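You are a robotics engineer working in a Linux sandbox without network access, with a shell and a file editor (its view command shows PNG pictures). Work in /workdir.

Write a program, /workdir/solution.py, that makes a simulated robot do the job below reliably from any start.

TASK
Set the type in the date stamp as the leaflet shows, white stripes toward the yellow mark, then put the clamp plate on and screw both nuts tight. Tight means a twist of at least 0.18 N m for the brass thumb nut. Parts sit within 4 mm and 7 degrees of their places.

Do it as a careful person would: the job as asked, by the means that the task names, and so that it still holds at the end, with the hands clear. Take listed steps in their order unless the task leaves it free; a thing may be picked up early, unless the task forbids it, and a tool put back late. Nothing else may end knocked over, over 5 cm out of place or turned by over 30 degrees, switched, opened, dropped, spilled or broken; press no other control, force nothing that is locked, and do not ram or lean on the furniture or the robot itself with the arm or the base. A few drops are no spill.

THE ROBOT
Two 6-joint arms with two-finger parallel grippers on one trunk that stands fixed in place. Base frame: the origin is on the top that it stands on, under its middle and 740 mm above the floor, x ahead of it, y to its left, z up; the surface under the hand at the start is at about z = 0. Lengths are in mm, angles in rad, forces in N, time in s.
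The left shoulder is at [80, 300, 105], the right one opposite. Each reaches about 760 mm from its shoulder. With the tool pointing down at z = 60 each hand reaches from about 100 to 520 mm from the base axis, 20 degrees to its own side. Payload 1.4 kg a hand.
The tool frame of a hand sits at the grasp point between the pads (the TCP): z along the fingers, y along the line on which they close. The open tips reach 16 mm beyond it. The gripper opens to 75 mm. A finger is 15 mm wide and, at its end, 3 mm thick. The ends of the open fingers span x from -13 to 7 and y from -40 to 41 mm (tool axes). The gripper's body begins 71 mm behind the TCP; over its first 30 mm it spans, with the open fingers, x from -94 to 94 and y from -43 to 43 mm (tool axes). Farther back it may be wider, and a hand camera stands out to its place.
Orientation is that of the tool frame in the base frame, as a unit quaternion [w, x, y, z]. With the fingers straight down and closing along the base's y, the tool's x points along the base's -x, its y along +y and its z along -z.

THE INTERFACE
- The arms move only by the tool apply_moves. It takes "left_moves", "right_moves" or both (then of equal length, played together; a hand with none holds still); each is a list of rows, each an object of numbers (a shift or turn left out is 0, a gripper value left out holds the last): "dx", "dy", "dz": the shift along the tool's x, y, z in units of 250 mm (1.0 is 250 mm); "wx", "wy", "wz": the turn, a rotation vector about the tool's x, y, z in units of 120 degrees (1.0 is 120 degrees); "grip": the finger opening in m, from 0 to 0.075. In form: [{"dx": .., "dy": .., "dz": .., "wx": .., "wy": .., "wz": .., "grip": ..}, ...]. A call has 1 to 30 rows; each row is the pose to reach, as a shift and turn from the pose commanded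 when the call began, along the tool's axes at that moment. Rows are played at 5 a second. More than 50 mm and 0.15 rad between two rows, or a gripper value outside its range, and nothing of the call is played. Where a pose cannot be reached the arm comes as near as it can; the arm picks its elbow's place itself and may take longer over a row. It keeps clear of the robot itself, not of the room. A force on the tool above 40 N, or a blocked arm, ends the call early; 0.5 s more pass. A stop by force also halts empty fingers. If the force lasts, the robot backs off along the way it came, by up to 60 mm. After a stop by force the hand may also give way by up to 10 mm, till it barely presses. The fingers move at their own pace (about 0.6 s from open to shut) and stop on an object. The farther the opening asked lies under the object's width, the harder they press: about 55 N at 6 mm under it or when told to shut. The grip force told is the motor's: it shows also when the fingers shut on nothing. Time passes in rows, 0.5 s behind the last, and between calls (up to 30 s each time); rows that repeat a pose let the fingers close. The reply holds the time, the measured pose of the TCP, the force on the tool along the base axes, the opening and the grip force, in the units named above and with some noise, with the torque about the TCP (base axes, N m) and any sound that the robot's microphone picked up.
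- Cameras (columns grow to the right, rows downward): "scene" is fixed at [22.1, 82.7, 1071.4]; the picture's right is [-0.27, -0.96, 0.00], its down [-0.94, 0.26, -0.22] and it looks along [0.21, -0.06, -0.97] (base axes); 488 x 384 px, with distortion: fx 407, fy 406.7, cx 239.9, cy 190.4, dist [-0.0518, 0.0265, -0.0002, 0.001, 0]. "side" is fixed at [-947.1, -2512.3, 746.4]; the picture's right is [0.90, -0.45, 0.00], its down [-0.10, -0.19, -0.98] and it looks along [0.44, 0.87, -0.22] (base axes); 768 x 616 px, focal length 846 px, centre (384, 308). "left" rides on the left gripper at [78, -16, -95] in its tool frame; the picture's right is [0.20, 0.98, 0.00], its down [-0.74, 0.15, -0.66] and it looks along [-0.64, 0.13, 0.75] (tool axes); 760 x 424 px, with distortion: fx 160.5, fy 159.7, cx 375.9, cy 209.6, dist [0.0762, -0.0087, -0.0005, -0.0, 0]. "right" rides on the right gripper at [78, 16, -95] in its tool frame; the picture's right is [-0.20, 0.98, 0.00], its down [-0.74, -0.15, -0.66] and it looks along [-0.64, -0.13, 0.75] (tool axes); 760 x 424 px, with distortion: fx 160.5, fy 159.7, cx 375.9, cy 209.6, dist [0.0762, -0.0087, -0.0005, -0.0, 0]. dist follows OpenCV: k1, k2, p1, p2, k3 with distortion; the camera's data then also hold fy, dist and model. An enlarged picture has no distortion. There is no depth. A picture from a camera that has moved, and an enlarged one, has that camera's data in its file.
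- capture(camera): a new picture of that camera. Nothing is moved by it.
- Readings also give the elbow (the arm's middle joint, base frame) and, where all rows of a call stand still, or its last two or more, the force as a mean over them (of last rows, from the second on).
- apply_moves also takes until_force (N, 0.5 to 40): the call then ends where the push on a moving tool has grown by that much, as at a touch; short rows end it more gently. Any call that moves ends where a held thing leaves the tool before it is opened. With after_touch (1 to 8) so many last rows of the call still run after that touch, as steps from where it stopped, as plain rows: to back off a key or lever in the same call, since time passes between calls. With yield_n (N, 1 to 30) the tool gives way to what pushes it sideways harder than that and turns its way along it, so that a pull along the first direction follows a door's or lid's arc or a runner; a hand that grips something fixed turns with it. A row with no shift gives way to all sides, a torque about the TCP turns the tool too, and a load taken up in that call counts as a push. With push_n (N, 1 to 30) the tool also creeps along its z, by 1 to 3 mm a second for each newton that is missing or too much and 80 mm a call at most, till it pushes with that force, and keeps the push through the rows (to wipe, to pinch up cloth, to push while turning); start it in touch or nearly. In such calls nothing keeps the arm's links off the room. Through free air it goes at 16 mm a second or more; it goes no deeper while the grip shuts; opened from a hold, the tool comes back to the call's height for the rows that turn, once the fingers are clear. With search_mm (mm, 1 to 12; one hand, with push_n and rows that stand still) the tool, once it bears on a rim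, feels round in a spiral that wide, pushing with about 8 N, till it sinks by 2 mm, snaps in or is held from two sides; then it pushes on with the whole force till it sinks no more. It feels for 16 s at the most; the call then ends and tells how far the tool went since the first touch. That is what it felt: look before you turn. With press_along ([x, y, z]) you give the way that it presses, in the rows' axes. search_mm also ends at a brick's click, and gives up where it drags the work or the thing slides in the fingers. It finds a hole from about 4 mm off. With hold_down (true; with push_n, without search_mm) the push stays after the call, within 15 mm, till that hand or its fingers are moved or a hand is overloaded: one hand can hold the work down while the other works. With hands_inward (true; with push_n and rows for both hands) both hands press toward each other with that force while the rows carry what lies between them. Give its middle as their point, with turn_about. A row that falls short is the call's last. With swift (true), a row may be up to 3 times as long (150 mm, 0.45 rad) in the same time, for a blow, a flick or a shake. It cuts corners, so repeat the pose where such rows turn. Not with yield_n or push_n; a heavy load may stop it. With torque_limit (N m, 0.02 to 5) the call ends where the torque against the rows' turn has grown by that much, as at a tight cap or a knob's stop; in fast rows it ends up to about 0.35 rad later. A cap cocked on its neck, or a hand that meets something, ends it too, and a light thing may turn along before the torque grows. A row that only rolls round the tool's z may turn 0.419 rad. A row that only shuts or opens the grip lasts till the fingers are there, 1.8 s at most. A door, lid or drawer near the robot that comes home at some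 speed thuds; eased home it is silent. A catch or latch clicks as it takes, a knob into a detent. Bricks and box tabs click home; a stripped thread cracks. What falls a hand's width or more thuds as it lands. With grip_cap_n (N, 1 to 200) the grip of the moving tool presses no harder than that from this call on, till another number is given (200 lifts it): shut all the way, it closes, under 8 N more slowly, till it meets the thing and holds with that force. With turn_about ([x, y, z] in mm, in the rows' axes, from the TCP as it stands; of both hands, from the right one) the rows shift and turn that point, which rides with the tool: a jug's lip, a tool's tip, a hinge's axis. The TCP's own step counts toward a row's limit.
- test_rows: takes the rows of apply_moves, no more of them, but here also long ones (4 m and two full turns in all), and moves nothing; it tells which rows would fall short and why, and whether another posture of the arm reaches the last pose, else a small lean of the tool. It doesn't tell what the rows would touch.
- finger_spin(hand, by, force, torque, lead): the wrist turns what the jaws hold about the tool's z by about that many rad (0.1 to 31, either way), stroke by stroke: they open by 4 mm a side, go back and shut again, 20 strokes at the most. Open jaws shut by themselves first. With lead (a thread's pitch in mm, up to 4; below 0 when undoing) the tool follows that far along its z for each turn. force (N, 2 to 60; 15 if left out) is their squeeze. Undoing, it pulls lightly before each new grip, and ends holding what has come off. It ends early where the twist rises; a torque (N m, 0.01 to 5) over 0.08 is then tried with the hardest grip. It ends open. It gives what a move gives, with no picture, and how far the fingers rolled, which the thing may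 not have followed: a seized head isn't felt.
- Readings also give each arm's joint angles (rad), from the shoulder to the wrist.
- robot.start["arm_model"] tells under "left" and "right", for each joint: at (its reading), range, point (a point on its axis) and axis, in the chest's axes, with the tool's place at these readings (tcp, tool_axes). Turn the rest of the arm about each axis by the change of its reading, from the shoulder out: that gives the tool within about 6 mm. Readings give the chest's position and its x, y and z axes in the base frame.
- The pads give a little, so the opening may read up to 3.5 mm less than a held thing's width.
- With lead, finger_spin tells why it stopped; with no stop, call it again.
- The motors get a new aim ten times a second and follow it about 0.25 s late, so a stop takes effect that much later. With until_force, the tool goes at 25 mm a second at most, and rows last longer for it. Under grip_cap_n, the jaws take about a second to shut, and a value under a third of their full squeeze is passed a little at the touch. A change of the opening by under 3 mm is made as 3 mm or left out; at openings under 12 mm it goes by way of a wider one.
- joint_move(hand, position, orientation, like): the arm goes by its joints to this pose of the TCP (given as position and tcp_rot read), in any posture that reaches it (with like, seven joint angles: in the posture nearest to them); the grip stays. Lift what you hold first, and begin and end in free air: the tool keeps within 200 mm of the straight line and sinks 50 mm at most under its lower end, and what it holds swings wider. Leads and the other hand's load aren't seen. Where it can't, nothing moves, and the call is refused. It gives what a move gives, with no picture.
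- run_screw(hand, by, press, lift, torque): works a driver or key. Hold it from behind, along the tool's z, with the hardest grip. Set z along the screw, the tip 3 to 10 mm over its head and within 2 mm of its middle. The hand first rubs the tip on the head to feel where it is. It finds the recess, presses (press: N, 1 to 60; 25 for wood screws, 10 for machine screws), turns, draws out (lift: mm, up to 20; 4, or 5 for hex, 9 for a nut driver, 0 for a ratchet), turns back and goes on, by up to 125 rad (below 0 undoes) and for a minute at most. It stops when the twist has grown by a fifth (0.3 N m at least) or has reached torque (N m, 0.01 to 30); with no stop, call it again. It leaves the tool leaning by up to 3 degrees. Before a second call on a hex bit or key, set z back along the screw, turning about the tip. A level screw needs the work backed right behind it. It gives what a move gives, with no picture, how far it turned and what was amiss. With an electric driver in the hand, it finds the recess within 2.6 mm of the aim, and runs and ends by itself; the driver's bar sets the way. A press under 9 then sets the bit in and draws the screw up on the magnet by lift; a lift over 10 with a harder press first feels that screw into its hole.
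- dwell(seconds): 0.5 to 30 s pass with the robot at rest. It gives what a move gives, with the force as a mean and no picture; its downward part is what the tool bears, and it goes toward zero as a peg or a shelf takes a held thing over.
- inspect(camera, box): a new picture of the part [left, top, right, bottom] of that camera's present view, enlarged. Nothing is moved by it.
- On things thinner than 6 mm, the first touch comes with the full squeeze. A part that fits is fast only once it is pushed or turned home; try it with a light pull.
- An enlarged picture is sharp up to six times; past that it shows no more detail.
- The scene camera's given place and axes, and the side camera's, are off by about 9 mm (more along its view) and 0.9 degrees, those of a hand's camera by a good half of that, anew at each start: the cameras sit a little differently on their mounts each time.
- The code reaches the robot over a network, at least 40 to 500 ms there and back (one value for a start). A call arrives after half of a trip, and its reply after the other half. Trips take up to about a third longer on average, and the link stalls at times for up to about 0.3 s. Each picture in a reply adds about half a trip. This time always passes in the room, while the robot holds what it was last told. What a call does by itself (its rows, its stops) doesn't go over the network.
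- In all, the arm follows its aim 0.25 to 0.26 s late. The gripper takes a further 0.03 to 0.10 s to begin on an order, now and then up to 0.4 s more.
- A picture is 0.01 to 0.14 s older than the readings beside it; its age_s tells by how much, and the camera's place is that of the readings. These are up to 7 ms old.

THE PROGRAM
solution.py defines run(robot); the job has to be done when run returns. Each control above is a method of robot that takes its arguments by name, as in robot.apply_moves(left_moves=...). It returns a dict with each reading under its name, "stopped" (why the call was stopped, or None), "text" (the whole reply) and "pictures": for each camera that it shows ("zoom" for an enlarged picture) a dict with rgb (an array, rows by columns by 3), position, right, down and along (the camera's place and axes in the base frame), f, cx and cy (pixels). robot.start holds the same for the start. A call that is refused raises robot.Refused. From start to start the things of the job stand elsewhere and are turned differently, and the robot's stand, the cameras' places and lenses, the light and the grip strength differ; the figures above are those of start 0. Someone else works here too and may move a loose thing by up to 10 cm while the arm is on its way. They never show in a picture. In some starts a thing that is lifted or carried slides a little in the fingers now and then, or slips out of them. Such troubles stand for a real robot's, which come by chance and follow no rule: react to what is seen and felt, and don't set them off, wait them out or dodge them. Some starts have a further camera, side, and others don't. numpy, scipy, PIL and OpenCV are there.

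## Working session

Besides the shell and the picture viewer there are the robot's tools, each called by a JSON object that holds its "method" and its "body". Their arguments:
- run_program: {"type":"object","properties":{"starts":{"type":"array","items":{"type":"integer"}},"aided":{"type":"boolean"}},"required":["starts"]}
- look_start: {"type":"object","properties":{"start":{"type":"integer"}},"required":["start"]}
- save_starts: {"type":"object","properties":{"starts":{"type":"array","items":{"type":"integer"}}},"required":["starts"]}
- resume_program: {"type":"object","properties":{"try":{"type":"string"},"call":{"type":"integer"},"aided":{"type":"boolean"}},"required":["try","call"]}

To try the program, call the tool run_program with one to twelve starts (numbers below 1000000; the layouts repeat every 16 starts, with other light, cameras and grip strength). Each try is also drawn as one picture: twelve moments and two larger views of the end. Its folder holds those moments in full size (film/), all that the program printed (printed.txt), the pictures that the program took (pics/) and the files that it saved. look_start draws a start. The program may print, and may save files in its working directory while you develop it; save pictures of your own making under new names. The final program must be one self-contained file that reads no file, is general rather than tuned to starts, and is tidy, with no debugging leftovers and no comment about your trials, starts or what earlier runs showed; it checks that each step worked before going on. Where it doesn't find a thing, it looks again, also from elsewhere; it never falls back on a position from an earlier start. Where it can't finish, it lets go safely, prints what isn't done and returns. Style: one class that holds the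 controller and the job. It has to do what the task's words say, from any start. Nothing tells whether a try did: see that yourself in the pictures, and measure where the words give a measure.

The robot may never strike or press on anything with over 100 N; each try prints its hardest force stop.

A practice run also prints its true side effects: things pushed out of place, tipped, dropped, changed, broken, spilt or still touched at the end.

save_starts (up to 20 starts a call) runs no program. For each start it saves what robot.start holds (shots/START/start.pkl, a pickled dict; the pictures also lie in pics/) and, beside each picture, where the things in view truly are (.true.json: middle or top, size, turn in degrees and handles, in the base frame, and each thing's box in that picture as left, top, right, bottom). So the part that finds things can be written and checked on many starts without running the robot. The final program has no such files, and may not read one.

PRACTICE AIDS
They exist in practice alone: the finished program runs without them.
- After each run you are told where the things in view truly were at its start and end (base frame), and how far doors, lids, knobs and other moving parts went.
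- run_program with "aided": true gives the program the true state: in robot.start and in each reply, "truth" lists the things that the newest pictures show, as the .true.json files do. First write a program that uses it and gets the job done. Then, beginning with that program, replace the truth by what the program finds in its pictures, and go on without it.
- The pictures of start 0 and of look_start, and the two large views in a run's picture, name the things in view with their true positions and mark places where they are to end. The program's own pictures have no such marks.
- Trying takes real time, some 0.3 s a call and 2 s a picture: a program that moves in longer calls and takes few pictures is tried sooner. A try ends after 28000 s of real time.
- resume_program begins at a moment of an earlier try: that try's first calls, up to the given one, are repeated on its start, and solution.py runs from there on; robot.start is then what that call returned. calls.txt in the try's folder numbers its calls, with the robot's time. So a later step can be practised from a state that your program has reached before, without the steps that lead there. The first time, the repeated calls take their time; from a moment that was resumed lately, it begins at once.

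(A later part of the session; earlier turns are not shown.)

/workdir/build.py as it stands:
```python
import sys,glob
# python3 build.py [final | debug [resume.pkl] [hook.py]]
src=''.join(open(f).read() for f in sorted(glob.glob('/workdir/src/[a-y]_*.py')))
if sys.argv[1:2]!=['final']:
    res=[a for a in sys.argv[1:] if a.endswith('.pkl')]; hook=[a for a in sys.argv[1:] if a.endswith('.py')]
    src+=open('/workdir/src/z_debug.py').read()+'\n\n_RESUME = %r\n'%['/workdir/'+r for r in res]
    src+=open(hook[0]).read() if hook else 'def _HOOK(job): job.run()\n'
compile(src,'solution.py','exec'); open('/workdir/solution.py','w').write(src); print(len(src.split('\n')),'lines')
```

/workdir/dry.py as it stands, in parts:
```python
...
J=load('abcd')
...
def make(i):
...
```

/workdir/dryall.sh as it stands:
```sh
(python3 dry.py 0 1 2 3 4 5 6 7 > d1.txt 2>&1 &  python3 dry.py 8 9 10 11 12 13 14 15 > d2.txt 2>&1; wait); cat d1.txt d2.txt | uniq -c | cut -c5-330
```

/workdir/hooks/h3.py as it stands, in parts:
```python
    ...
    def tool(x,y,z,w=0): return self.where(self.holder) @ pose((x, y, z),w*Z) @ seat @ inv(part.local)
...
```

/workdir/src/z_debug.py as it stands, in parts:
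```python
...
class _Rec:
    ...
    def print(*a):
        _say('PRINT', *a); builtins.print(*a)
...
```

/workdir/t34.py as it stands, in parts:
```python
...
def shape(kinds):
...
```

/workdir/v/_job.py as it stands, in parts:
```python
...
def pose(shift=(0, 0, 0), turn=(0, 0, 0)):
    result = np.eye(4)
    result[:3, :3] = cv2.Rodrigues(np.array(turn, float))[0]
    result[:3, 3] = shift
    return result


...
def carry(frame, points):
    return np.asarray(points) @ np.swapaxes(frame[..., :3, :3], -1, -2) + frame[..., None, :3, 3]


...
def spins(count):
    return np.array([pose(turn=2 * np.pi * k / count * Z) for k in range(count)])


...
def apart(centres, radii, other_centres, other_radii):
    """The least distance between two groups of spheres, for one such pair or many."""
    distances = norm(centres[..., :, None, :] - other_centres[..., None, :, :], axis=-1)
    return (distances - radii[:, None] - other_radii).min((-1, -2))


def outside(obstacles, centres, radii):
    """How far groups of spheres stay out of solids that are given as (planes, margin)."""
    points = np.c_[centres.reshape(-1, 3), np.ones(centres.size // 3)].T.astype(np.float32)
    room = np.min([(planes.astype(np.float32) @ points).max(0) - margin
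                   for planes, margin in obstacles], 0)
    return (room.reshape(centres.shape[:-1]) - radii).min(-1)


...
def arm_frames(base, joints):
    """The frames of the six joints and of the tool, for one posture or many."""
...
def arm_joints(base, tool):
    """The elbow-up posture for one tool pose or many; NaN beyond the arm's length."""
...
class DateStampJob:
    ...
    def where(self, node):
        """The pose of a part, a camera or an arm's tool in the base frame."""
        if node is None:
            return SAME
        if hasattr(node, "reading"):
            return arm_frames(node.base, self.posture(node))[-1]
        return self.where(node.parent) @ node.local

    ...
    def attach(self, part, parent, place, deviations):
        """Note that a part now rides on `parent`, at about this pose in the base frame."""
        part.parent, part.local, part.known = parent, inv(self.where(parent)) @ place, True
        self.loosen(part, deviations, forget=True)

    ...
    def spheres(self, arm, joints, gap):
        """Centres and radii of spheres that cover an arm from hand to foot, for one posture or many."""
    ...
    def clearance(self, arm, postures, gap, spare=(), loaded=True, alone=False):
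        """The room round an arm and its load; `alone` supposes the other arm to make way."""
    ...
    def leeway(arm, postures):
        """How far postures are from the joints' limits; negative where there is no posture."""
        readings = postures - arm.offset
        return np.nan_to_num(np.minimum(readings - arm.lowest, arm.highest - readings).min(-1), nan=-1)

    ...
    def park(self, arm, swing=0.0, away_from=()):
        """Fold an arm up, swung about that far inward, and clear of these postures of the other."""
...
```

```bash
cd /workdir; python3 build.py; time bash dryall.sh 2>&1 | tail -40
```

```text
2063 lines
  1 The type is set and both nuts are tight.
  1 0 sim 389 cpu 10 17 redday:r24 redday:r0 redmon:l0 redyea:r11 redyea:r0 redwor:l0 blueda:r0 bluemo:r0 blueye:l0 bluewo:r0 clampp:r0 nut1:r0 r27/0 r36/0 nut2:r0 r27/0 r35/0
  1 The type is set and both nuts are tight.
  1 1 sim 370 cpu 7 16 redday:r0 redmon:l0 redyea:r0 redwor:r12 blueda:l0 bluemo:r0 blueye:r0 bluewo:r0 bluewo:r0 clampp:l0 nut1:l0 l27/0 r36/0 nut2:r0 r27/0 r35/0
  1 The type is set and both nuts are tight.
  1 2 sim 354 cpu 7 16 redday:l0 redmon:l0 redyea:l0 redwor:l0 blueda:l42 blueda:l0 bluemo:l0 blueye:l11 bluewo:l0 clampp:l0 nut1:l0 l27/0 l35/0 nut2:l0 l27/0 l35/0
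  1 The type is set and both nuts are tight.
  1 3 sim 454 cpu 25 21 redday:l0 redmon:r24 redmon:l0 redyea:l24 redyea:l0 redwor:r42 redwor:l0 blueda:l0 bluemo:r12 bluemo:l0 PUSH:r50 [-14.  69.   0.] blueye:l42 blueye:l0 bluewo:l12 clampp:r20 nut1:r0 r27/0 l35/0 nut2:l0 l27/0 l36/0
  1 The type is set and both nuts are tight.
  1 4 sim 352 cpu 7 16 redday:l0 redmon:l12 redyea:l0 redwor:l24 redwor:l0 blueda:l0 bluemo:l11 blueye:l0 bluewo:l11 clampp:l0 nut1:l0 l27/0 l36/0 nut2:l0 l27/0 l35/0
  1 The type is set and both nuts are tight.
  1 5 sim 421 cpu 18 18 redday:r0 redmon:l0 redyea:r11 redwor:l0 redwor:l0 blueda:l11 bluemo:r0 blueye:r24 blueye:r0 bluewo:r0 clampp:r0 nut1:l0 l27/0 l36/0 nut2:r34 nut2:r0 r22/0 r35/0
  1 The type is set and both nuts are tight.
  1 6 sim 393 cpu 13 17 redday:l0 redmon:l0 redyea:l24 redyea:l0 redwor:l0 blueda:l0 bluemo:l0 blueye:l0 bluewo:l24 bluewo:l0 clampp:l0 nut1:l0 l27/0 l35/0 nut2:l0 l27/0 l35/0
  1 The type is set and both nuts are tight.
  1 7 sim 464 cpu 40 21 redday:r0 redmon:l24 redyea:l24 redwor:r42 redwor:r0 blueda:l11 bluemo:r12 bluemo:r11 blueye:l42 blueye:r11 bluewo:r0 clampp:r0 PUSH:l60 [-38. -92.   0.] PUSH:r55 [-14. -69.   0.] nut1:r42 nut1:r0 r27/0 l35/0 nut2:r24 r18/23 r18/24
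  1 The type is set and both nuts are tight.
  1 8 sim 406 cpu 17 19 redday:r11 redday:l0 redmon:l0 redyea:l0 redyea:l0 redwor:l0 blueda:l11 bluemo:l0 blueye:l24 blueye:l0 bluewo:l0 bluewo:l0 clampp:l0 nut1:l0 l27/0 l36/0 nut2:l11 l7/11 l7/11
  9 Trouble: there is no room to turn a nut.
  1 Giving up: the nut 2 isn't in its place.
  1 Not done: nut 2.
  1 9 sim 368 cpu 40 16 redday:l12 redmon:l24 redmon:l0 redyea:r0 redyea:l0 redwor:l0 blueda:l0 bluemo:l11 blueye:l42 blueye:l0 bluewo:l0 clampp:l0 nut1:l0 l27/0 l35/0 nut2:l11
  1 The type is set and both nuts are tight.
  1 10 sim 350 cpu 8 16 redday:l0 redmon:l0 redyea:l0 redwor:l11 blueda:l24 blueda:l0 bluemo:l0 blueye:l11 bluewo:l0 clampp:l0 nut1:l0 l27/0 l35/0 nut2:l0 l27/0 l36/0
  1 The type is set and both nuts are tight.
  1 11 sim 405 cpu 11 18 redday:r42 redday:l0 redmon:l0 redyea:r11 redyea:l0 redwor:l0 blueda:l0 bluemo:l0 blueye:l11 bluewo:r12 bluewo:l0 clampp:l0 nut1:l0 l27/0 l35/0 nut2:l0 l27/0 l35/0
  1 The type is set and both nuts are tight.
  1 12 sim 376 cpu 10 15 redday:r11 redmon:r0 redyea:r0 redwor:r0 blueda:l0 bluemo:l0 blueye:l0 bluewo:r0 clampp:l0 nut1:l0 l13/0 l13/0 nut2:r0 r27/0 r36/0
  1 The type is set and both nuts are tight.
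  1 13 sim 376 cpu 9 16 redday:l0 redmon:l24 redmon:l0 redyea:l0 redwor:l0 blueda:l0 bluemo:l0 blueye:l0 bluewo:l0 clampp:l0 nut1:l0 l27/0 l35/0 nut2:l11 l27/11 l36/0
  1 The type is set and both nuts are tight.
  1 14 sim 426 cpu 19 18 redday:l34 redday:l0 redmon:l0 redyea:l0 redwor:l12 blueda:l42 blueda:l0 bluemo:r11 bluemo:l0 blueye:l0 bluewo:l0 clampp:l0 nut1:l24 l27/23 l35/0 nut2:l0 l27/0 l35/0
  1 The type is set and both nuts are tight.
  1 15 sim 364 cpu 6 16 redday:l0 redmon:l0 redyea:l0 redwor:l0 blueda:l0 bluemo:l0 blueye:l42 blueye:l0 bluewo:l11 clampp:l0 nut1:l0 l27/0 l36/0 nut2:l0 l27/0 l35/0
real	2m7.270s
user	4m0.602s
sys	0m8.600s
```

```bash
cd /workdir; cat dry.py; grep -h "TURN\|start_nut\|tighten\|plan nut" runs/033_start88/trace.txt | cut -c1-150 | head -60
```

```text
from off import *
from scipy.spatial.transform import Rotation
J=load('abcd')
class Kin:
    class Refused(Exception): pass
    def __init__(s,start): s.start=start; s.r={k:v for k,v in start.items() if k!='pictures'}; s.r['text']=''; s.r['stopped']=None; s.t=0; s.cmd={}
    def put(s,h,M):
        s.cmd[h]=M; s.r[h+'_position']=M[:3,3]; s.r[h+'_tcp_rot']=np.roll(Rotation.from_matrix(M[:3,:3]).as_quat(),1)
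    def joint_move(s,hand,position,orientation,like):
        M=J.pose(position); M[:3,:3]=Rotation.from_quat(np.roll(orientation,-1)).as_matrix(); s.put(hand,M); s.t+=1; return s.r
    def apply_moves(s,left_moves=None,right_moves=None,**k):
        h='left' if left_moves else 'right'; rows=left_moves or right_moves; M0=s.cmd[h]; last=M0
        for r in rows:
            M=J.moved(M0,np.array([r[a] for a in('dx','dy','dz','wx','wy','wz')])*np.repeat([250,np.radians(120)],3)); d=J.between(last,M); last=M
            assert np.linalg.norm(d[:3])<50 and np.linalg.norm(d[3:])<.15,d
            if 'grip' in r: s.r[h+'_finger_gap']=r['grip']*1000 or s.width
        s.put(h,M); s.t+=.7+.2*len(rows); return s.r
def make(i):
    s=pickle.load(open(f'shots/{i}/start.pkl','rb')); R=Kin(s); j=J.DateStampJob(R); tr=truth(i); nuts=iter(j.nuts)
    for a in j.arms: a.lag*=0
    for t in tr:
        M=J.pose(t['centre'][:2]+[0],np.radians(t['yaw'])*J.Z); n=t['name']
        if 'leaflet' in n: j.leaflet=J.Record(score=1,seen=np.linalg.inv(j.where(j.cameras['scene']))@M); continue
        p=next(nuts) if 'nut' in n else j.holder if 'holder' in n else [p for p in j.parts if p.name==n][0]
        j.attach(p,None,M,[1]*6); p.facing=2
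    for p in j.parts:
        if not p.known: print('  (not in truth)',p.name); j.attach(p,None,J.pose((300,100,0)),[1]*6); p.facing=2
    j.map_room(); j.look=j.follow_holder=j.fills=lambda *a:True; j.settle=lambda *a:None; j.check_hold=lambda a:None; j.close_up=lambda *a:None
    tn=j.turn_nut; gl=j.glide
    def turn(arm,nut,tools,press): tn(arm,nut,tools,press); j.moves.append('%s%d/%d'%(arm.name[0],len(tools),np.degrees(np.arccos(-tools[0][2,2].clip(-1,1))))); nut.local[2,3]=38 if nut.parent is j.holder else nut.local[2,3]; j.pull=nut.parent is not j.holder; R.width=26; return True
    ri=j.rise
    def rise(arm,h):
        if h>6: ri(arm,h)
    j.turn_nut=turn; j.rise=rise
    dr=j.shove
    def drag(p):
        tips=[]; g=j.glide
        def gl2(a,t,*x,**k): tips.append((a,t)); g(a,t,*x,**k)
        j.glide=gl2
        try: dr(p)
        finally: j.glide=g
        d=(tips[-1][1]-tips[-2][1])[:3,3]*(1,1,0); side=abs(tips[-1][1][:3,0]@J.unit(d)-1)<1e-4 and tips[-1][1][2,3]<22; d=d-5*J.unit(d)*side; p.local=J.pose(d)@p.local; p.known=True; j.moves.append(('PUSH' if side else 'DRAG')+':%s%d %s'%(tips[0][0].name[0],np.degrees(np.arccos(-tips[0][1][2,2])),d.round()))
    j.shove=drag
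    pick=j.pick; j.moves=[]
    def pk(part,g): R.width=g.width; j.moves.append(part.name.replace(' block','')[0:7].replace(' ','')+':'+g.arm.name[0]+'%d'%np.degrees(np.arccos(-(j.where(part)@g.tool)[2,2].clip(-1,1)))); pick(part,g)
    j.pick=pk; return j,R
def why(j,a,tool,gap,spare=()):
    q=J.arm_joints(a.base,tool); lw=j.leeway(a,q)
    if lw<-0.5: return 'unreachable'
    c,r=j.spheres(a,q,gap); c,r=c[:-2],r[:-2]; out=[]
    obs=dict(j.fixtures); obs.update({"body%d"%k:b for k,b in enumerate(j.body)})
    for p in j.parts:
        if p not in spare:
            for k,s in enumerate(p.shape.solids): obs[p.name+str(k)]=(s@np.linalg.inv(j.where(p)),2)
    obs['floor']=(np.array([[0,0,1,0.]]),0)
    for n,(pl,m) in obs.items():
        d=(np.c_[c,np.ones(len(c))]@pl.T).max(1)-m-r
        if d.min()<3: out.append('%s %.1f (sphere %d)'%(n,d.min(),d.argmin()))
    return 'leeway %.2f'%lw,out
if __name__=='__main__':
  for i in map(int,sys.argv[1:]) if sys.argv[1:] else range(16):
    t0=time.time(); j,R=make(i)
    try:
        for a in j.arms: j.park(a)
        for a in j.arms*2: st=j.viewpoint([a],j.loose(),np.ones(len(j.loose()))); j.travel(a,st.posture,75); j.park(a)
        j.survey=lambda:None; j.run()
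    except RuntimeError as e: print('FAIL',e)
    print(i,'sim %.0f cpu %.0f'%(R.t,time.time()-t0),len(j.moves),' '.join(j.moves),flush=True)
 426 p168  454.8  plan nut 1 ('left', array([  0. ,   0. ,  19. , 173.9,  46.6,  -0. ]), 26)
 436 p171  467.4  plan nut 1 {'seated': np.True_, 'place': array([-104.5,    0. ,   38. ,    0. ,    0. ,  -30. ])}
 436 p171  467.4  > start_nut left
 451 p175  491.9    TURN False 27 twist 0.07 [0.1, 0.06, 0.07] z 19.8
 457 p177  496.0  > tighten nut 1
 466 p179  516.8    TURN False 35 twist 0.07 [0.06, 0.09, 0.07] z 43.2
 474 p180  537.8    TURN False 35 twist 0.06 [0.07, 0.06, 0.06] z 42.2
 482 p181  557.3    TURN False 35 twist 0.09 [0.09, 0.07, 0.09] z 41.4
 490 p182  577.6    TURN False 35 twist 0.05 [0.1, 0.11, 0.05] z 40.8
 498 p183  597.3    TURN False 35 twist 0.08 [0.1, 0.08, 0.08] z 40.2
 506 p184  619.1    TURN False 35 twist 0.1 [0.07, 0.08, 0.1] z 39.5
 514 p185  639.2    TURN False 35 twist 0.1 [0.03, 0.08, 0.1] z 38.9
 522 p186  660.0    TURN False 35 twist 0.12 [0.06, 0.06, 0.12] z 38.3
 533 p187  681.0    TURN True 35 twist 0.5 [0.06, 0.12, 0.08] z 37.5
 538 p189  684.4  plan nut 2 ('left', array([  -0.6,   -2.4,   18.7, -136.5, -104.8,  -14.4]), 26)
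 549 p192  697.3  plan nut 2 {'seated': np.True_, 'place': array([104.5,   0. ,  38. ,   0. ,   0. , -75. ])}
 549 p192  697.3  > start_nut left
 561 p196  711.0    TURN False 7 twist 0.07 [0.1, 0.07] z 19.5
 567 p198  715.1  > tighten nut 2
 573 p200  724.0    TURN False 7 twist 0.04 [0.1, 0.07, 0.04] z 44.0
 578 p201  730.9    TURN False 7 twist 0.07 [0.07, 0.04, 0.07] z 44.2
 583 p202  737.7    TURN False 7 twist 0.06 [0.04, 0.07, 0.06] z 44.1
 588 p203  744.5    TURN False 7 twist 0.06 [0.07, 0.06, 0.06] z 44.0
 593 p204  750.8    TURN False 7 twist 0.05 [0.06, 0.06, 0.05] z 43.8
 598 p205  758.5    TURN False 7 twist 0.02 [0.06, 0.05, 0.02] z 43.8
 603 p206  764.8    TURN False 7 twist 0.09 [0.05, 0.02, 0.09] z 43.6
 608 p207  771.6    TURN False 7 twist 0.03 [0.02, 0.09, 0.03] z 43.7
 613 p208  777.9    TURN False 7 twist 0.1 [0.09, 0.03, 0.1] z 43.5
 618 p209  784.5    TURN False 7 twist 0.08 [0.03, 0.1, 0.08] z 43.5
 623 p210  791.0    TURN False 7 twist 0.04 [0.1, 0.08, 0.04] z 43.2
 628 p211  797.9    TURN False 7 twist 0.09 [0.08, 0.04, 0.09] z 43.0
 633 p212  804.5    TURN False 7 twist 0.07 [0.04, 0.09, 0.07] z 42.9
 638 p213  811.4    TURN False 7 twist 0.06 [0.09, 0.07, 0.06] z 42.8
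 643 p214  817.5    TURN False 7 twist 0.08 [0.07, 0.06, 0.08] z 42.6
 648 p215  824.0    TURN False 7 twist 0.03 [0.06, 0.08, 0.03] z 42.6
 653 p216  830.1    TURN False 7 twist 0.09 [0.08, 0.03, 0.09] z 42.6
 658 p217  836.7    TURN False 7 twist 0.08 [0.03, 0.09, 0.08] z 42.4
 663 p218  843.2    TURN False 7 twist 0.07 [0.09, 0.08, 0.07] z 42.4
 668 p219  849.7    TURN False 7 twist 0.07 [0.08, 0.07, 0.07] z 42.1
 673 p220  856.2    TURN False 7 twist 0.13 [0.07, 0.07, 0.13] z 42.1
 678 p221  863.2    TURN False 7 twist 0.01 [0.07, 0.13, 0.01] z 41.8
 683 p222  869.8    TURN False 7 twist 0.06 [0.13, 0.01, 0.06] z 41.8
 688 p223  876.0    TURN False 7 twist 0.09 [0.01, 0.06, 0.09] z 41.6
 693 p224  882.4    TURN False 7 twist 0.08 [0.06, 0.09, 0.08] z 41.5
 698 p225  889.3    TURN False 7 twist 0.08 [0.09, 0.08, 0.08] z 41.4
 703 p226  895.6    TURN False 7 twist 0.08 [0.08, 0.08, 0.08] z 41.3
 708 p227  902.2    TURN False 7 twist 0.08 [0.08, 0.08, 0.08] z 41.1
 713 p228  908.6    TURN False 7 twist 0.08 [0.08, 0.08, 0.08] z 41.0
 718 p229  915.2    TURN False 7 twist 0.06 [0.08, 0.08, 0.06] z 41.0
 723 p230  921.5    TURN False 7 twist 0.05 [0.08, 0.06, 0.05] z 40.8
 728 p231  927.8    TURN False 7 twist 0.03 [0.06, 0.05, 0.03] z 40.9
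 733 p232  933.9    TURN False 7 twist 0.09 [0.05, 0.03, 0.09] z 40.7
 738 p233  941.3    TURN False 7 twist 0.06 [0.03, 0.09, 0.06] z 40.6
 743 p234  948.3    TURN False 7 twist 0.07 [0.09, 0.06, 0.07] z 40.4
 748 p235  954.8    TURN False 7 twist 0.06 [0.06, 0.07, 0.06] z 40.2
 753 p236  962.0    TURN False 7 twist 0.1 [0.07, 0.06, 0.1] z 40.1
 758 p237  968.5    TURN False 7 twist 0.04 [0.06, 0.1, 0.04] z 40.0
 763 p238  975.4    TURN False 7 twist 0.09 [0.1, 0.04, 0.09] z 39.8
 768 p239  982.0    TURN False 7 twist 0.09 [0.04, 0.09, 0.09] z 39.6
 773 p240  988.9    TURN False 7 twist 0.04 [0.09, 0.09, 0.04] z 39.7
```

```bash
cd /workdir; cat > t37.py <<'E'
from dry import *
import sys
np.set_printoptions(linewidth=250,precision=0,suppress=True)
for i in map(int,sys.argv[1:]):
    j,R=make(i)
    for a in j.arms: j.park(a)
    for p in j.blocks+[j.plate]: j.attach(p,j.holder,j.where(j.holder)@p.places[0],[1]*6)
    for seat in j.nuts[0].places:
        place=j.where(j.holder)@seat
        print(i,place[:3,3],[np.linalg.norm((place-a.base)[:2,3]).round() for a in j.arms])
        if min(np.linalg.norm((place-a.base)[:2,3]) for a in j.arms)>150: continue
        for a in j.arms:
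          for g in j.nuts[0].shape.grasps[:9]:
            tools=np.linalg.inv(J.spins(52))@J.pose(J.Z)@g.tool
            q=J.arm_joints(a.base,place@tools); lw=j.leeway(a,q)
            if (lw>0.07).sum()==0: continue
            q=np.nan_to_num(q)
            c,r=j.spheres(a,q,38); hand=np.flatnonzero(r[:-13]>10)
            own=J.apart(c[...,hand,:],r[hand],c[...,-7:,:],r[-7:]+J.GUARDS)
            wrist=J.carry(np.linalg.inv(J.arm_frames(a.base,q)[0]),c[...,-15:-14,:])[...,0,0]
            body=J.outside(j.body,c[...,:-2,:],r[:-2])
            tot=j.clearance(a,q,38,[j.holder,j.plate,*j.nuts],loaded=False,alone=True)
            s=''.join('l' if lw[k]<=0.07 else 'w' if wrist[k]<63 else 'o' if own[k]<3 else 'b' if body[k]<3 else 'x' if tot[k]<3 else '.' for k in range(52))
            print('  ',a.name[0],'%4.0f'%np.degrees(np.arctan2(g.tool[0,2],-g.tool[2,2])),s)
            if abs(g.tool[0,2])<.01 and a.name=='left': print('own',own[lw>.07]); print('wr',wrist[lw>.07]); print('body',body[lw>.07])
E
python3 t37.py 8 9 4 12 10 15 0 13
```

```text
8 [356. 224.  38.] [np.float64(306.0), np.float64(601.0)]
8 [148. 216.  38.] [np.float64(121.0), np.float64(524.0)]
   l    0 llllllllllllllooooooooooooo.oooooooooooooooooooooooo
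own [-36. -29. -21. -17. -13. -11. -11. -10.  -8.  -6.  -4.  -1.   2.   6.  -2. -11. -18. -25. -31. -35. -36. -35. -32. -27. -20. -13.  -4.  -3.  -6.  -8. -10. -10. -11. -13. -17. -20. -28. -35.]
wr [100. 105. 111. 116. 121. 126. 131. 136. 141. 145. 149. 152. 155. 158. 161. 162. 164. 165. 165. 165. 165. 164. 163. 161. 159. 156. 153. 149. 145. 141. 137. 132. 127. 122. 117. 111. 106. 101.]
body [27. 27. 27. 27. 28. 29. 30. 32. 33. 34. 37. 39. 42. 41. 38. 36. 33. 33. 31. 30. 28. 27. 27. 27. 27. 27. 27. 27. 27. 27. 27. 28. 29. 31. 33. 33. 33. 33.]
   l   12 llllllllllllllllooooooooooooooooooooooooooooooooooll
   l  -12 ooollllllllooooooooooooo......oooooooooo..oooooooooo
   l  -24 ooowwllllwwwooooooooooxxxxxxxxxxxxxxxx......oooooooo
   l  -34 ooowllllllwooooooooooxxxxxxxxxxxxxxxxxx......ooooooo
   l  -42 oooowlllllooooooooooxxxxxxxxxxxxxxxxxxx.....bboooooo
   l  -48 oooowlllwwooooooooooxxxxxxxxxllllllllxx....bbboooooo
   l   24 llllllllllllllllllloooooooooooooooooooooooooooolllll
   l   42 llllllllllllllllllllllllooooowwwwwwwwoooooolllllllll
   r  -12 lllllllllllllllllllllllllllllllxxlllllllllllllllllxl
   r  -24 llllllllllllllllllllllllllllllxxxllllllllllllllllxxx
   r  -34 llllllllllllllllllllllllllllllxxxllllllllllllllllxxx
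   r  -42 llllllllllllllllllllllllllllllxxxllllllllllllllllxxx
   r  -48 llllllllllllllllllllllllllllllxxxllllllllllllllllxxx
   r   24 lllllll..xxxxxxxxxxxxxxlllllllllllllllllllllllllllll
   r   42 lllll.............xxxxxxxxllllllllllllllllllllllllll
9 [342. 179.  38.] [np.float64(307.0), np.float64(555.0)]
9 [136. 211.  38.] [np.float64(117.0), np.float64(517.0)]
   l    0 lllllllllllllooooooooooooooooooooooooooooooooooooooo
own [-41. -34. -26. -23. -19. -15. -15. -14. -13. -11.  -9.  -6.  -3.   1.  -2. -10. -18. -25. -31. -35. -38. -37. -34. -30. -24. -16.  -8.  -7. -10. -12. -14. -15. -15. -16. -20. -24. -29. -37. -44.]
wr [ 95. 100. 105. 110. 116. 121. 126. 131. 135. 140. 144. 147. 150. 153. 156. 158. 159. 160. 161. 161. 161. 160. 159. 157. 155. 152. 149. 146. 142. 138. 134. 129. 124. 119. 114. 108. 103.  98.  93.]
body [27. 27. 27. 27. 27. 27. 27. 27. 27. 27. 27. 30. 31. 28. 27. 27. 27. 27. 27. 27. 27. 27. 27. 27. 27. 27. 27. 27. 27. 27. 27. 27. 27. 27. 27. 27. 27. 29. 30.]
   l   12 llllllllllllllllooooooooooooooooooooooooooooooooolll
   l  -12 oollllllllwooooooooooooo.....ooooooooooooooooooooooo
   l  -24 oowllllllwwoooooooooooxxxxxxxxxxxxxxxx....oooooooooo
   l  -34 oowllllllloooooooooooxxxxxxxxxxxxxxxxxx...bboooooooo
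   l  -42 ooowlllllwooooooooooxxxxxxxxxxxxxxxxxxx..bbbbooooooo
   l  -48 ooollllwwoooooooooooxxxxxxxxxlllllllxxx.bbbbbooooooo
   l   24 lllllllllllllllllloooooooooooooooooooooooooooollllll
   l   42 lllllllllllllllllllllllooooowwwwwwwwwooooollllllllll
   r  -12 lllllllllllllllllllllllllllllxxlllllllllllllllllxxll
   r  -24 llllllllllllllllllllllllllllxxxlllllllllllllllllxxll
   r  -34 llllllllllllllllllllllllllllxxxllllllllllllllllxxxxl
   r  -42 llllllllllllllllllllllllllllxxxllllllllllllllllxxxbl
   r  -48 llllllllllllllllllllllllllllxxxlllllllllllllllllxxbl
   r   24 llllxxx.xxxxxxxxxxxxxxxlllllllllllllllllllllllllllll
   r   42 ll..............xxxxxxxxllllllllllllllllllllllllllll
4 [381. 265.  38.] [np.float64(323.0), np.float64(650.0)]
4 [219. 135.  38.] [np.float64(230.0), np.float64(463.0)]
12 [ 219. -158.   38.] [np.float64(485.0), np.float64(213.0)]
12 [  13. -130.   38.] [np.float64(432.0), np.float64(177.0)]
10 [197. 141.  38.] [np.float64(210.0), np.float64(462.0)]
10 [331. 301.  38.] [np.float64(271.0), np.float64(659.0)]
15 [250. 390.  38.] [np.float64(210.0), np.float64(716.0)]
15 [338. 202.  38.] [np.float64(295.0), np.float64(574.0)]
0 [ 125. -129.   38.] [np.float64(434.0), np.float64(183.0)]
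0 [ 331. -107.   38.] [np.float64(489.0), np.float64(333.0)]
13 [332. 240.  38.] [np.float64(278.0), np.float64(604.0)]
13 [184.  92.  38.] [np.float64(242.0), np.float64(412.0)]
```

```bash
cd /workdir; for r in runs/*_start{8,24,25,40,72,73,88}; do echo $r $(grep -c TURN $r/trace.txt) $(grep TURN $r/trace.txt | awk '{print $6}' | uniq -c | tr '\n' ' '); grep -h "would meet" $r/trace.txt | cut -c1-260 | head -3; done 2>/dev/null
```

```text
runs/011_start8 0
runs/012_start8 0
runs/009_start24
runs/009_start25
runs/026_start40 0
runs/032_start72 10 1 27 9 35
runs/032_start73 11 1 27 10 35
runs/033_start88 64 1 27 9 35 54 7
```

```bash
cd /workdir; grep -h "would meet" runs/*/trace.txt | cut -c1-330 | awk '{$1="";$2="";$3=""; print}' | sort | uniq -c | sort -rn | head -20; grep -l "test_rows" hooks/*.py t*.py
```

```text
      3    REPLY apply_moves ["right hand out of reach, approached as far as the arm can: row 13 (row 13: the arm would meet the robot's body; short by 0.0 mm and 0.052 rad)"]
      2    REPLY apply_moves ["right hand out of reach, approached as far as the arm can: row 6 (row 6: the arm would meet the robot's body; short by 4.0 mm and 0.0 rad)"]
      1    REPLY apply_moves ['left hand out of reach, approached as far as the arm can: row 2 (row 2: the arm would meet the other arm; short by 15.0 mm and 0.035 rad)']
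      1    REPLY apply_moves ['left hand out of reach, approached as far as the arm can: row 10 (row 10: the arm would meet the other arm; short by 7.0 mm and 0.017 rad)']
      1    REPLY apply_moves ['left hand out of reach, approached as far as the arm can: row 1 (row 1: the arm would meet the other arm; short by 16.0 mm and 0.035 rad)']
      1    REPLY apply_moves ['left hand out of reach, approached as far as the arm can: row 1 (row 1: the arm would meet the other arm; short by 14.0 mm and 0.035 rad)']
      1    REPLY apply_moves ['left hand out of reach, approached as far as the arm can: row 1 (row 1: the arm would meet the other arm; short by 14.0 mm and 0.017 rad)']
      1    REPLY apply_moves ['left hand out of reach, approached as far as the arm can: row 1 (row 1: the arm would meet the other arm; short by 11.0 mm and 0.035 rad)']
      1    REPLY apply_moves ['left hand out of reach, approached as far as the arm can: row 1 (row 1: the arm would meet the other arm; short by 11.0 mm and 0.017 rad)']
      1    REPLY apply_moves ["right hand out of reach, approached as far as the arm can: row 6 (row 6: the arm would meet the robot's body; short by 8.0 mm and 0.0 rad)"]
      1    REPLY apply_moves ["right hand out of reach, approached as far as the arm can: row 6 (row 6: the arm would meet the robot's body; short by 6.0 mm and 0.0 rad)"]
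      1    REPLY apply_moves ["right hand out of reach, approached as far as the arm can: row 5 (row 5: the arm would meet the robot's body; short by 5.0 mm and 0.0 rad)"]
      1    REPLY apply_moves ["right hand out of reach, approached as far as the arm can: row 5 (row 5: the arm would meet the robot's body; short by 4.0 mm and 0.0 rad)"]
      1    REPLY apply_moves ["right hand out of reach, approached as far as the arm can: row 13 (row 13: the arm would meet the robot's body; short by 7.0 mm and 0.105 rad)", 'the right forearm leant on something, up to 6 N']
      1    REPLY apply_moves ["right hand out of reach, approached as far as the arm can: row 1 (row 1: the arm would meet the robot's body; short by 11.0 mm and 0.017 rad)"]
      1    REPLY apply_moves ["left hand out of reach, approached as far as the arm can: row 2 (row 2: the arm would meet the robot's body; short by 9.0 mm and 0.0 rad)"]
      1    REPLY apply_moves ["left hand out of reach, approached as far as the arm can: row 2 (row 2: the arm would meet the robot's body; short by 4.0 mm and 0.0 rad)"]
      1    REPLY apply_moves ["left hand out of reach, approached as far as the arm can: row 2 (row 2: the arm would meet the robot's body; short by 3.0 mm and 0.0 rad)"]
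      1    REPLY apply_moves ["left hand out of reach, approached as far as the arm can: row 1 (row 1: the arm would meet the robot's body; short by 4.0 mm and 0.0 rad)"]
hooks/h20.py
hooks/h22.py
```

```bash
cd /workdir; cat hooks/h20.py; echo ------; cat hooks/h22.py; grep -l "h20\|selfcol\|self.pkl" t*.py; ls runs/02[5-9]* runs/03[01]* -d; grep -n "GUARD" t*.py | head
```

```text
def _HOOK(job):
    out = []
    rng = np.random.default_rng(1)
    planes = [solid(POLE), solid(POLE_FOOT)]
    def dist(arm, q):
        c, r = job.spheres(arm, q, 75)
        return np.min([(np.concatenate([c, np.ones(c.shape[:-1] + (1,))], -1) @ p.T).max(-1) - r for p in planes], 0).min(-1)
    for arm in job.arms[::-1]:
        job.regain(arm)
        T0 = arm_frames(arm.base, arm.command)[-1]
        n = 0
        while n < 110:
            q = rng.uniform((0.7, -0.6, -0.6, 0.3, -0.5, -1.9), (2.3, 0.6, 1.0, 1.5, 0.5, 1.9)) * (-arm.side, 1, 1, 1, 1, 1)
            d = rng.normal(size=6) * (1, 1, 1, 0, 0, 0)
            path = q + np.linspace(0, 0.25, 30)[:, None] * unit(d)
            T = arm_frames(arm.base, path)[-1]
            ds = dist(arm, path)
            if not (35 < ds[0] < 50 and ds[-1] < -15 and T[:, 2, 3].min() > 40 and T[:, 2, 2].max() < -0.6 and job.leeway(arm, path).min() > 0.05):
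                continue
            steps = np.array([between(T0, t) for t in T]) / np.repeat([250, np.radians(120)], 3)
            rows = [dict(zip(("dx", "dy", "dz", "wx", "wy", "wz"), s)) for s in steps.tolist()]
            try:
                r = job.robot._r.test_rows(**{arm.name + "_moves": rows})
            except job.robot.Refused as e:
                out.append((arm.name, path, 'REFUSED ' + str(e))); n += 1; continue
            out.append((arm.name, path, r['text'])); n += 1
    _pk.dump(out, open('probe.pkl', 'wb'))
------
def _HOOK(job):
    out = []
    rng = np.random.default_rng(2)
    def dist(arm, q):
        centres, radii = job.spheres(arm, q, 30)
        large = np.flatnonzero(radii[:-13] > 10)
        return job.apart(centres[..., large, :], radii[large], centres[..., -7:, :], radii[-7:])
    arm = job.arms[0]
    job.regain(arm)
    q0 = arm.command; T0 = arm_frames(arm.base, q0)[-1]
    n = 0
    while n < 120:
        q = rng.uniform((-0.8, -0.7, 0.0, 0.0, -0.7, -1.9), (1.2, 0.6, 1.4, 1.5, 0.7, 1.9))
        d = rng.normal(size=6) * (0, 1, 1, 1, 0, 0)
        path = q + np.linspace(0, 0.25, 20)[:, None] * unit(d)
        T = arm_frames(arm.base, path)[-1]
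        ds = dist(arm, path)
        if not (35 < ds[0] < 45 and ds[-1] < -10 and T[:, 2, 3].min() > 15 and T[:, 2, 2].max() < -0.6 and job.leeway(arm, path).min() > 0.03):
            continue
        full = np.vstack([np.linspace(q0, q, 11)[1:], path])
        steps = np.array([between(T0, t) for t in arm_frames(arm.base, full)[-1]]) / np.repeat([250, np.radians(120)], 3)
        rows = [dict(zip(("dx", "dy", "dz", "wx", "wy", "wz"), s), grip=0.03) for s in steps.tolist()]
        r = job.robot._r.test_rows(**{arm.name + "_moves": rows})
        out.append((arm.name, full, r['text'])); n += 1
    _pk.dump(out, open('probe.pkl', 'wb'))
runs/025_start0
runs/026_start35
runs/026_start39
runs/026_start40
runs/026_start45
runs/027_start49
runs/027_start51
runs/027_start55
runs/027_start61
runs/028_start0
runs/029_start7
runs/030_start55
runs/031_start0
t37.py:19:            own=J.apart(c[...,hand,:],r[hand],c[...,-7:,:],r[-7:]+J.GUARDS)
```

```bash
cd /workdir; for r in 032_start72 032_start73; do echo == $r; cat runs/$r/printed.txt | head -20; grep -n "INSTALL nut 2" -A14 runs/$r/trace.txt | cut -c1-200; done; grep TURN runs/033_start88/trace.txt | tail -4 | cut -c1-120
```

```text
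== 032_start72
Trouble: the left arm stopped short (stopped in row 6 (left hand): the held thing left the tool; the commanded pose is now the measured one).
Trouble: the nut 2 isn't in the fingers as it should be.
Trouble: the stud isn't where it should be.
Trouble: the nut 2 isn't in the fingers as it should be.
Trouble: the stud isn't where it should be.
Trouble: the stud isn't where it should be.
Trouble: the stud isn't where it should be.
Trouble: the stud isn't where it should be.
Trouble: the stud isn't where it should be.
Giving up: the nut 2 isn't in its place.
The left arm isn't folded away: the nut 2 isn't in the fingers as it should be.
Not done: nut 2.
sim 730 s, wall 1118 s, 588 calls
887: 475 p161  636.7 INSTALL nut 2 call 475 offsets [array([ 1.5,  0. , -0.1,  0.2, -1.1,  1.6]), array([ 1.8, -1.4,  1.1, -4. , -1.3, -0.4])]
888- 475 p161  636.7  plan nut 2 ('left', array([  -0.6,   -2.4,   18.7, -136.5, -104.8,  -14.4]), 26)
889- 475 p161  636.7  > pick nut 2
890- 476 p161  640.6     follow left [524.6 288.4  61.3] err [-1.6 -1.3  1.7] mrad [-3. -7.  5.  3. -1. -2.] [1 1 0 1 1 1] gap 41.6 F [-8.3, 2.3, -1.7] M 0.02
891- 477 p162  640.6     fit nut 2 left sup 0.71 share 1.00 surp 0.2 [ 0.4 -0.1 -0.8  0.   0.  -0. ]
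892- 477 p162  640.6     fit nut 2 left sup 0.52 share 1.00 surp 1.6 [ 6.9  0.3  2.1  2.8 -0.  -0. ]
893- 477 p162  640.6    identify brass [527. 303.  12.] None None None
894- 477 p162  640.6     fit nut 2 left sup 0.69 share 1.00 surp 1.3 [-2.   1.  -0.7  0.1  0.3  0.1]
895- 477 p162  640.6    look left nut 2 True [528.9 300.6  -0.1  -0.    0.1   0. ] facing 0
896- 478 p162  642.3     follow left [526.3 292.2  43.1] err [-0.5 -0.6 -2. ] mrad [-0.  1.  5. -4. -4. -0.] [1 1 1 0 1 1] gap 41.6 F [2.1, -0.1, 1.3] M 0.04
897- 479 p163  642.3     fit nut 2 left sup 0.64 share 1.00 surp 0.2 [-0.6 -0.3  0.   0.1  0.   0. ]
898- 479 p163  642.3     fit nut 2 left sup 0.49 share 1.00 surp 2.0 [ 3.4 -0.7  1.7 -4.3 -0.   0. ]
899- 479 p163  642.3    identify brass [529. 301.  12.] None None None
900- 479 p163  642.3     fit nut 2 left sup 0.64 share 1.00 surp 0.1 [-0.3 -0.   0.2  0.   0.  -0. ]
901- 479 p163  642.3    look left nut 2 True [528.9 300.6  -0.1  -0.    0.1   0. ] facing 0
== 032_start73
Trouble: the holder isn't where it was.
Trouble: nut 1 isn't seen on its stud.
Trouble: nut 1 isn't seen on its stud.
Trouble: nut 1 isn't seen on its stud.
Trouble: nut 1 isn't seen on its stud.
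Trouble: nut 1 isn't seen on its stud.
Trouble: nut 1 isn't seen on its stud.
Trouble: the stud isn't where it should be.
Trouble: the stud isn't where it should be.
Trouble: the stud isn't where it should be.
Trouble: the stud isn't where it should be.
Trouble: the stud isn't where it should be.
Trouble: the stud isn't where it should be.
Trouble: the stud isn't where it should be.
Trouble: the stud isn't where it should be.
Trouble: the stud isn't where it should be.
Giving up: the nut 2 isn't in its place.
Not done: nut 2.
sim 788 s, wall 1174 s, 530 calls
899: 477 p161  720.7 INSTALL nut 2 call 477 offsets [array([ 3.7,  0. ,  0.6,  3.3, -3. , -0.9]), array([ 2.1, -0.4,  0. , -2.3, -0.3, -3.9])]
900- 477 p161  720.7  plan nut 2 ('left', array([ -1.3,   4.7,  18. , 129.4, -99.3,  27.5]), 26)
901- 477 p161  720.7  > pick nut 2
902- 478 p161  725.4     follow left [506.7 268.   59.8] err [0.7 1.7 3.5] mrad [ 3. -6. -6.  5.  3.  3.] [1 1 0 0 0 1] gap 42.2 F [-7.1, -1.0, -1.0] M 0.05
903- 479 p162  725.4     fit nut 2 left sup 0.90 share 1.00 surp 0.2 [ 0.   0.1 -2.   0.2 -0.1  0. ]
904- 479 p162  725.4    identify brass [509. 246.  12.] nut 2 [511.5 245.1  -0.   -0.   -0.    0. ] 0
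905- 479 p162  725.4    look left nut 2 True [511.5 245.1  -0.   -0.   -0.    0. ] facing 0
906- 480 p162  727.3     follow left [505.8 260.6  43.2] err [-1.5  0.1  0.6] mrad [ 2. -7. 11. -5. -3.  3.] [0 1 1 0 0 0] gap 42.2 F [-1.4, 1.5, 0.9] M -0.06
907- 481 p163  727.3     fit nut 2 left sup 0.89 share 1.00 surp 0.0 [-0.1 -0.1 -0.1  0.  -0.1  0. ]
908- 481 p163  727.3    identify brass [511. 242.  12.] nut 2 [511.5 245.1  -0.   -0.   -0.    0. ] 0
909- 481 p163  727.3    look left nut 2 True [511.5 245.1  -0.   -0.   -0.    0. ] facing 0
910- 481 p163  727.3     settle left [ 2.2 -0.1  2.7] [-0.2 -0.1  0.1] lag [  7. -14.  -3.   3.   4.  11.]
911- 482 p163  729.0     follow left [508.8 253.3  27.9] err [-0.5 -0.1  1.7] mrad [ 1. -9.  9. -6. -3. -2.] [0 1 1 0 0 0] gap 42.2 F [2.9, 0.8, 2.0] M -0.04
912- 483 p163  730.4     follow left [509.6 248.9  18.2] err [-0.7 -0.9  0.3] mrad [-1. -0.  1.  3. -3. -3.] [0 1 1 0 1 0] gap 42.2 F [-2.5, 0.9, 2.1] M -0.02
913- 483 p163  730.4     settle left [-0.8 -0.9 -0.1] [ 0.2 -0.1  0.2] lag [  5. -14.  -3.   5.  -5.   5.]
 818 p249 1047.2    TURN False 7 twist 0.02 [0.12, 0.04, 0.02] z 38.6
 823 p250 1053.7    TURN False 7 twist 0.07 [0.04, 0.02, 0.07] z 38.5
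 828 p251 1060.6    TURN False 7 twist 0.18 [0.02, 0.07, 0.18] z 38.4
 839 p252 1071.8    TURN True 7 twist 0.47 [0.02, 0.07, 0.18] z 38.3
```

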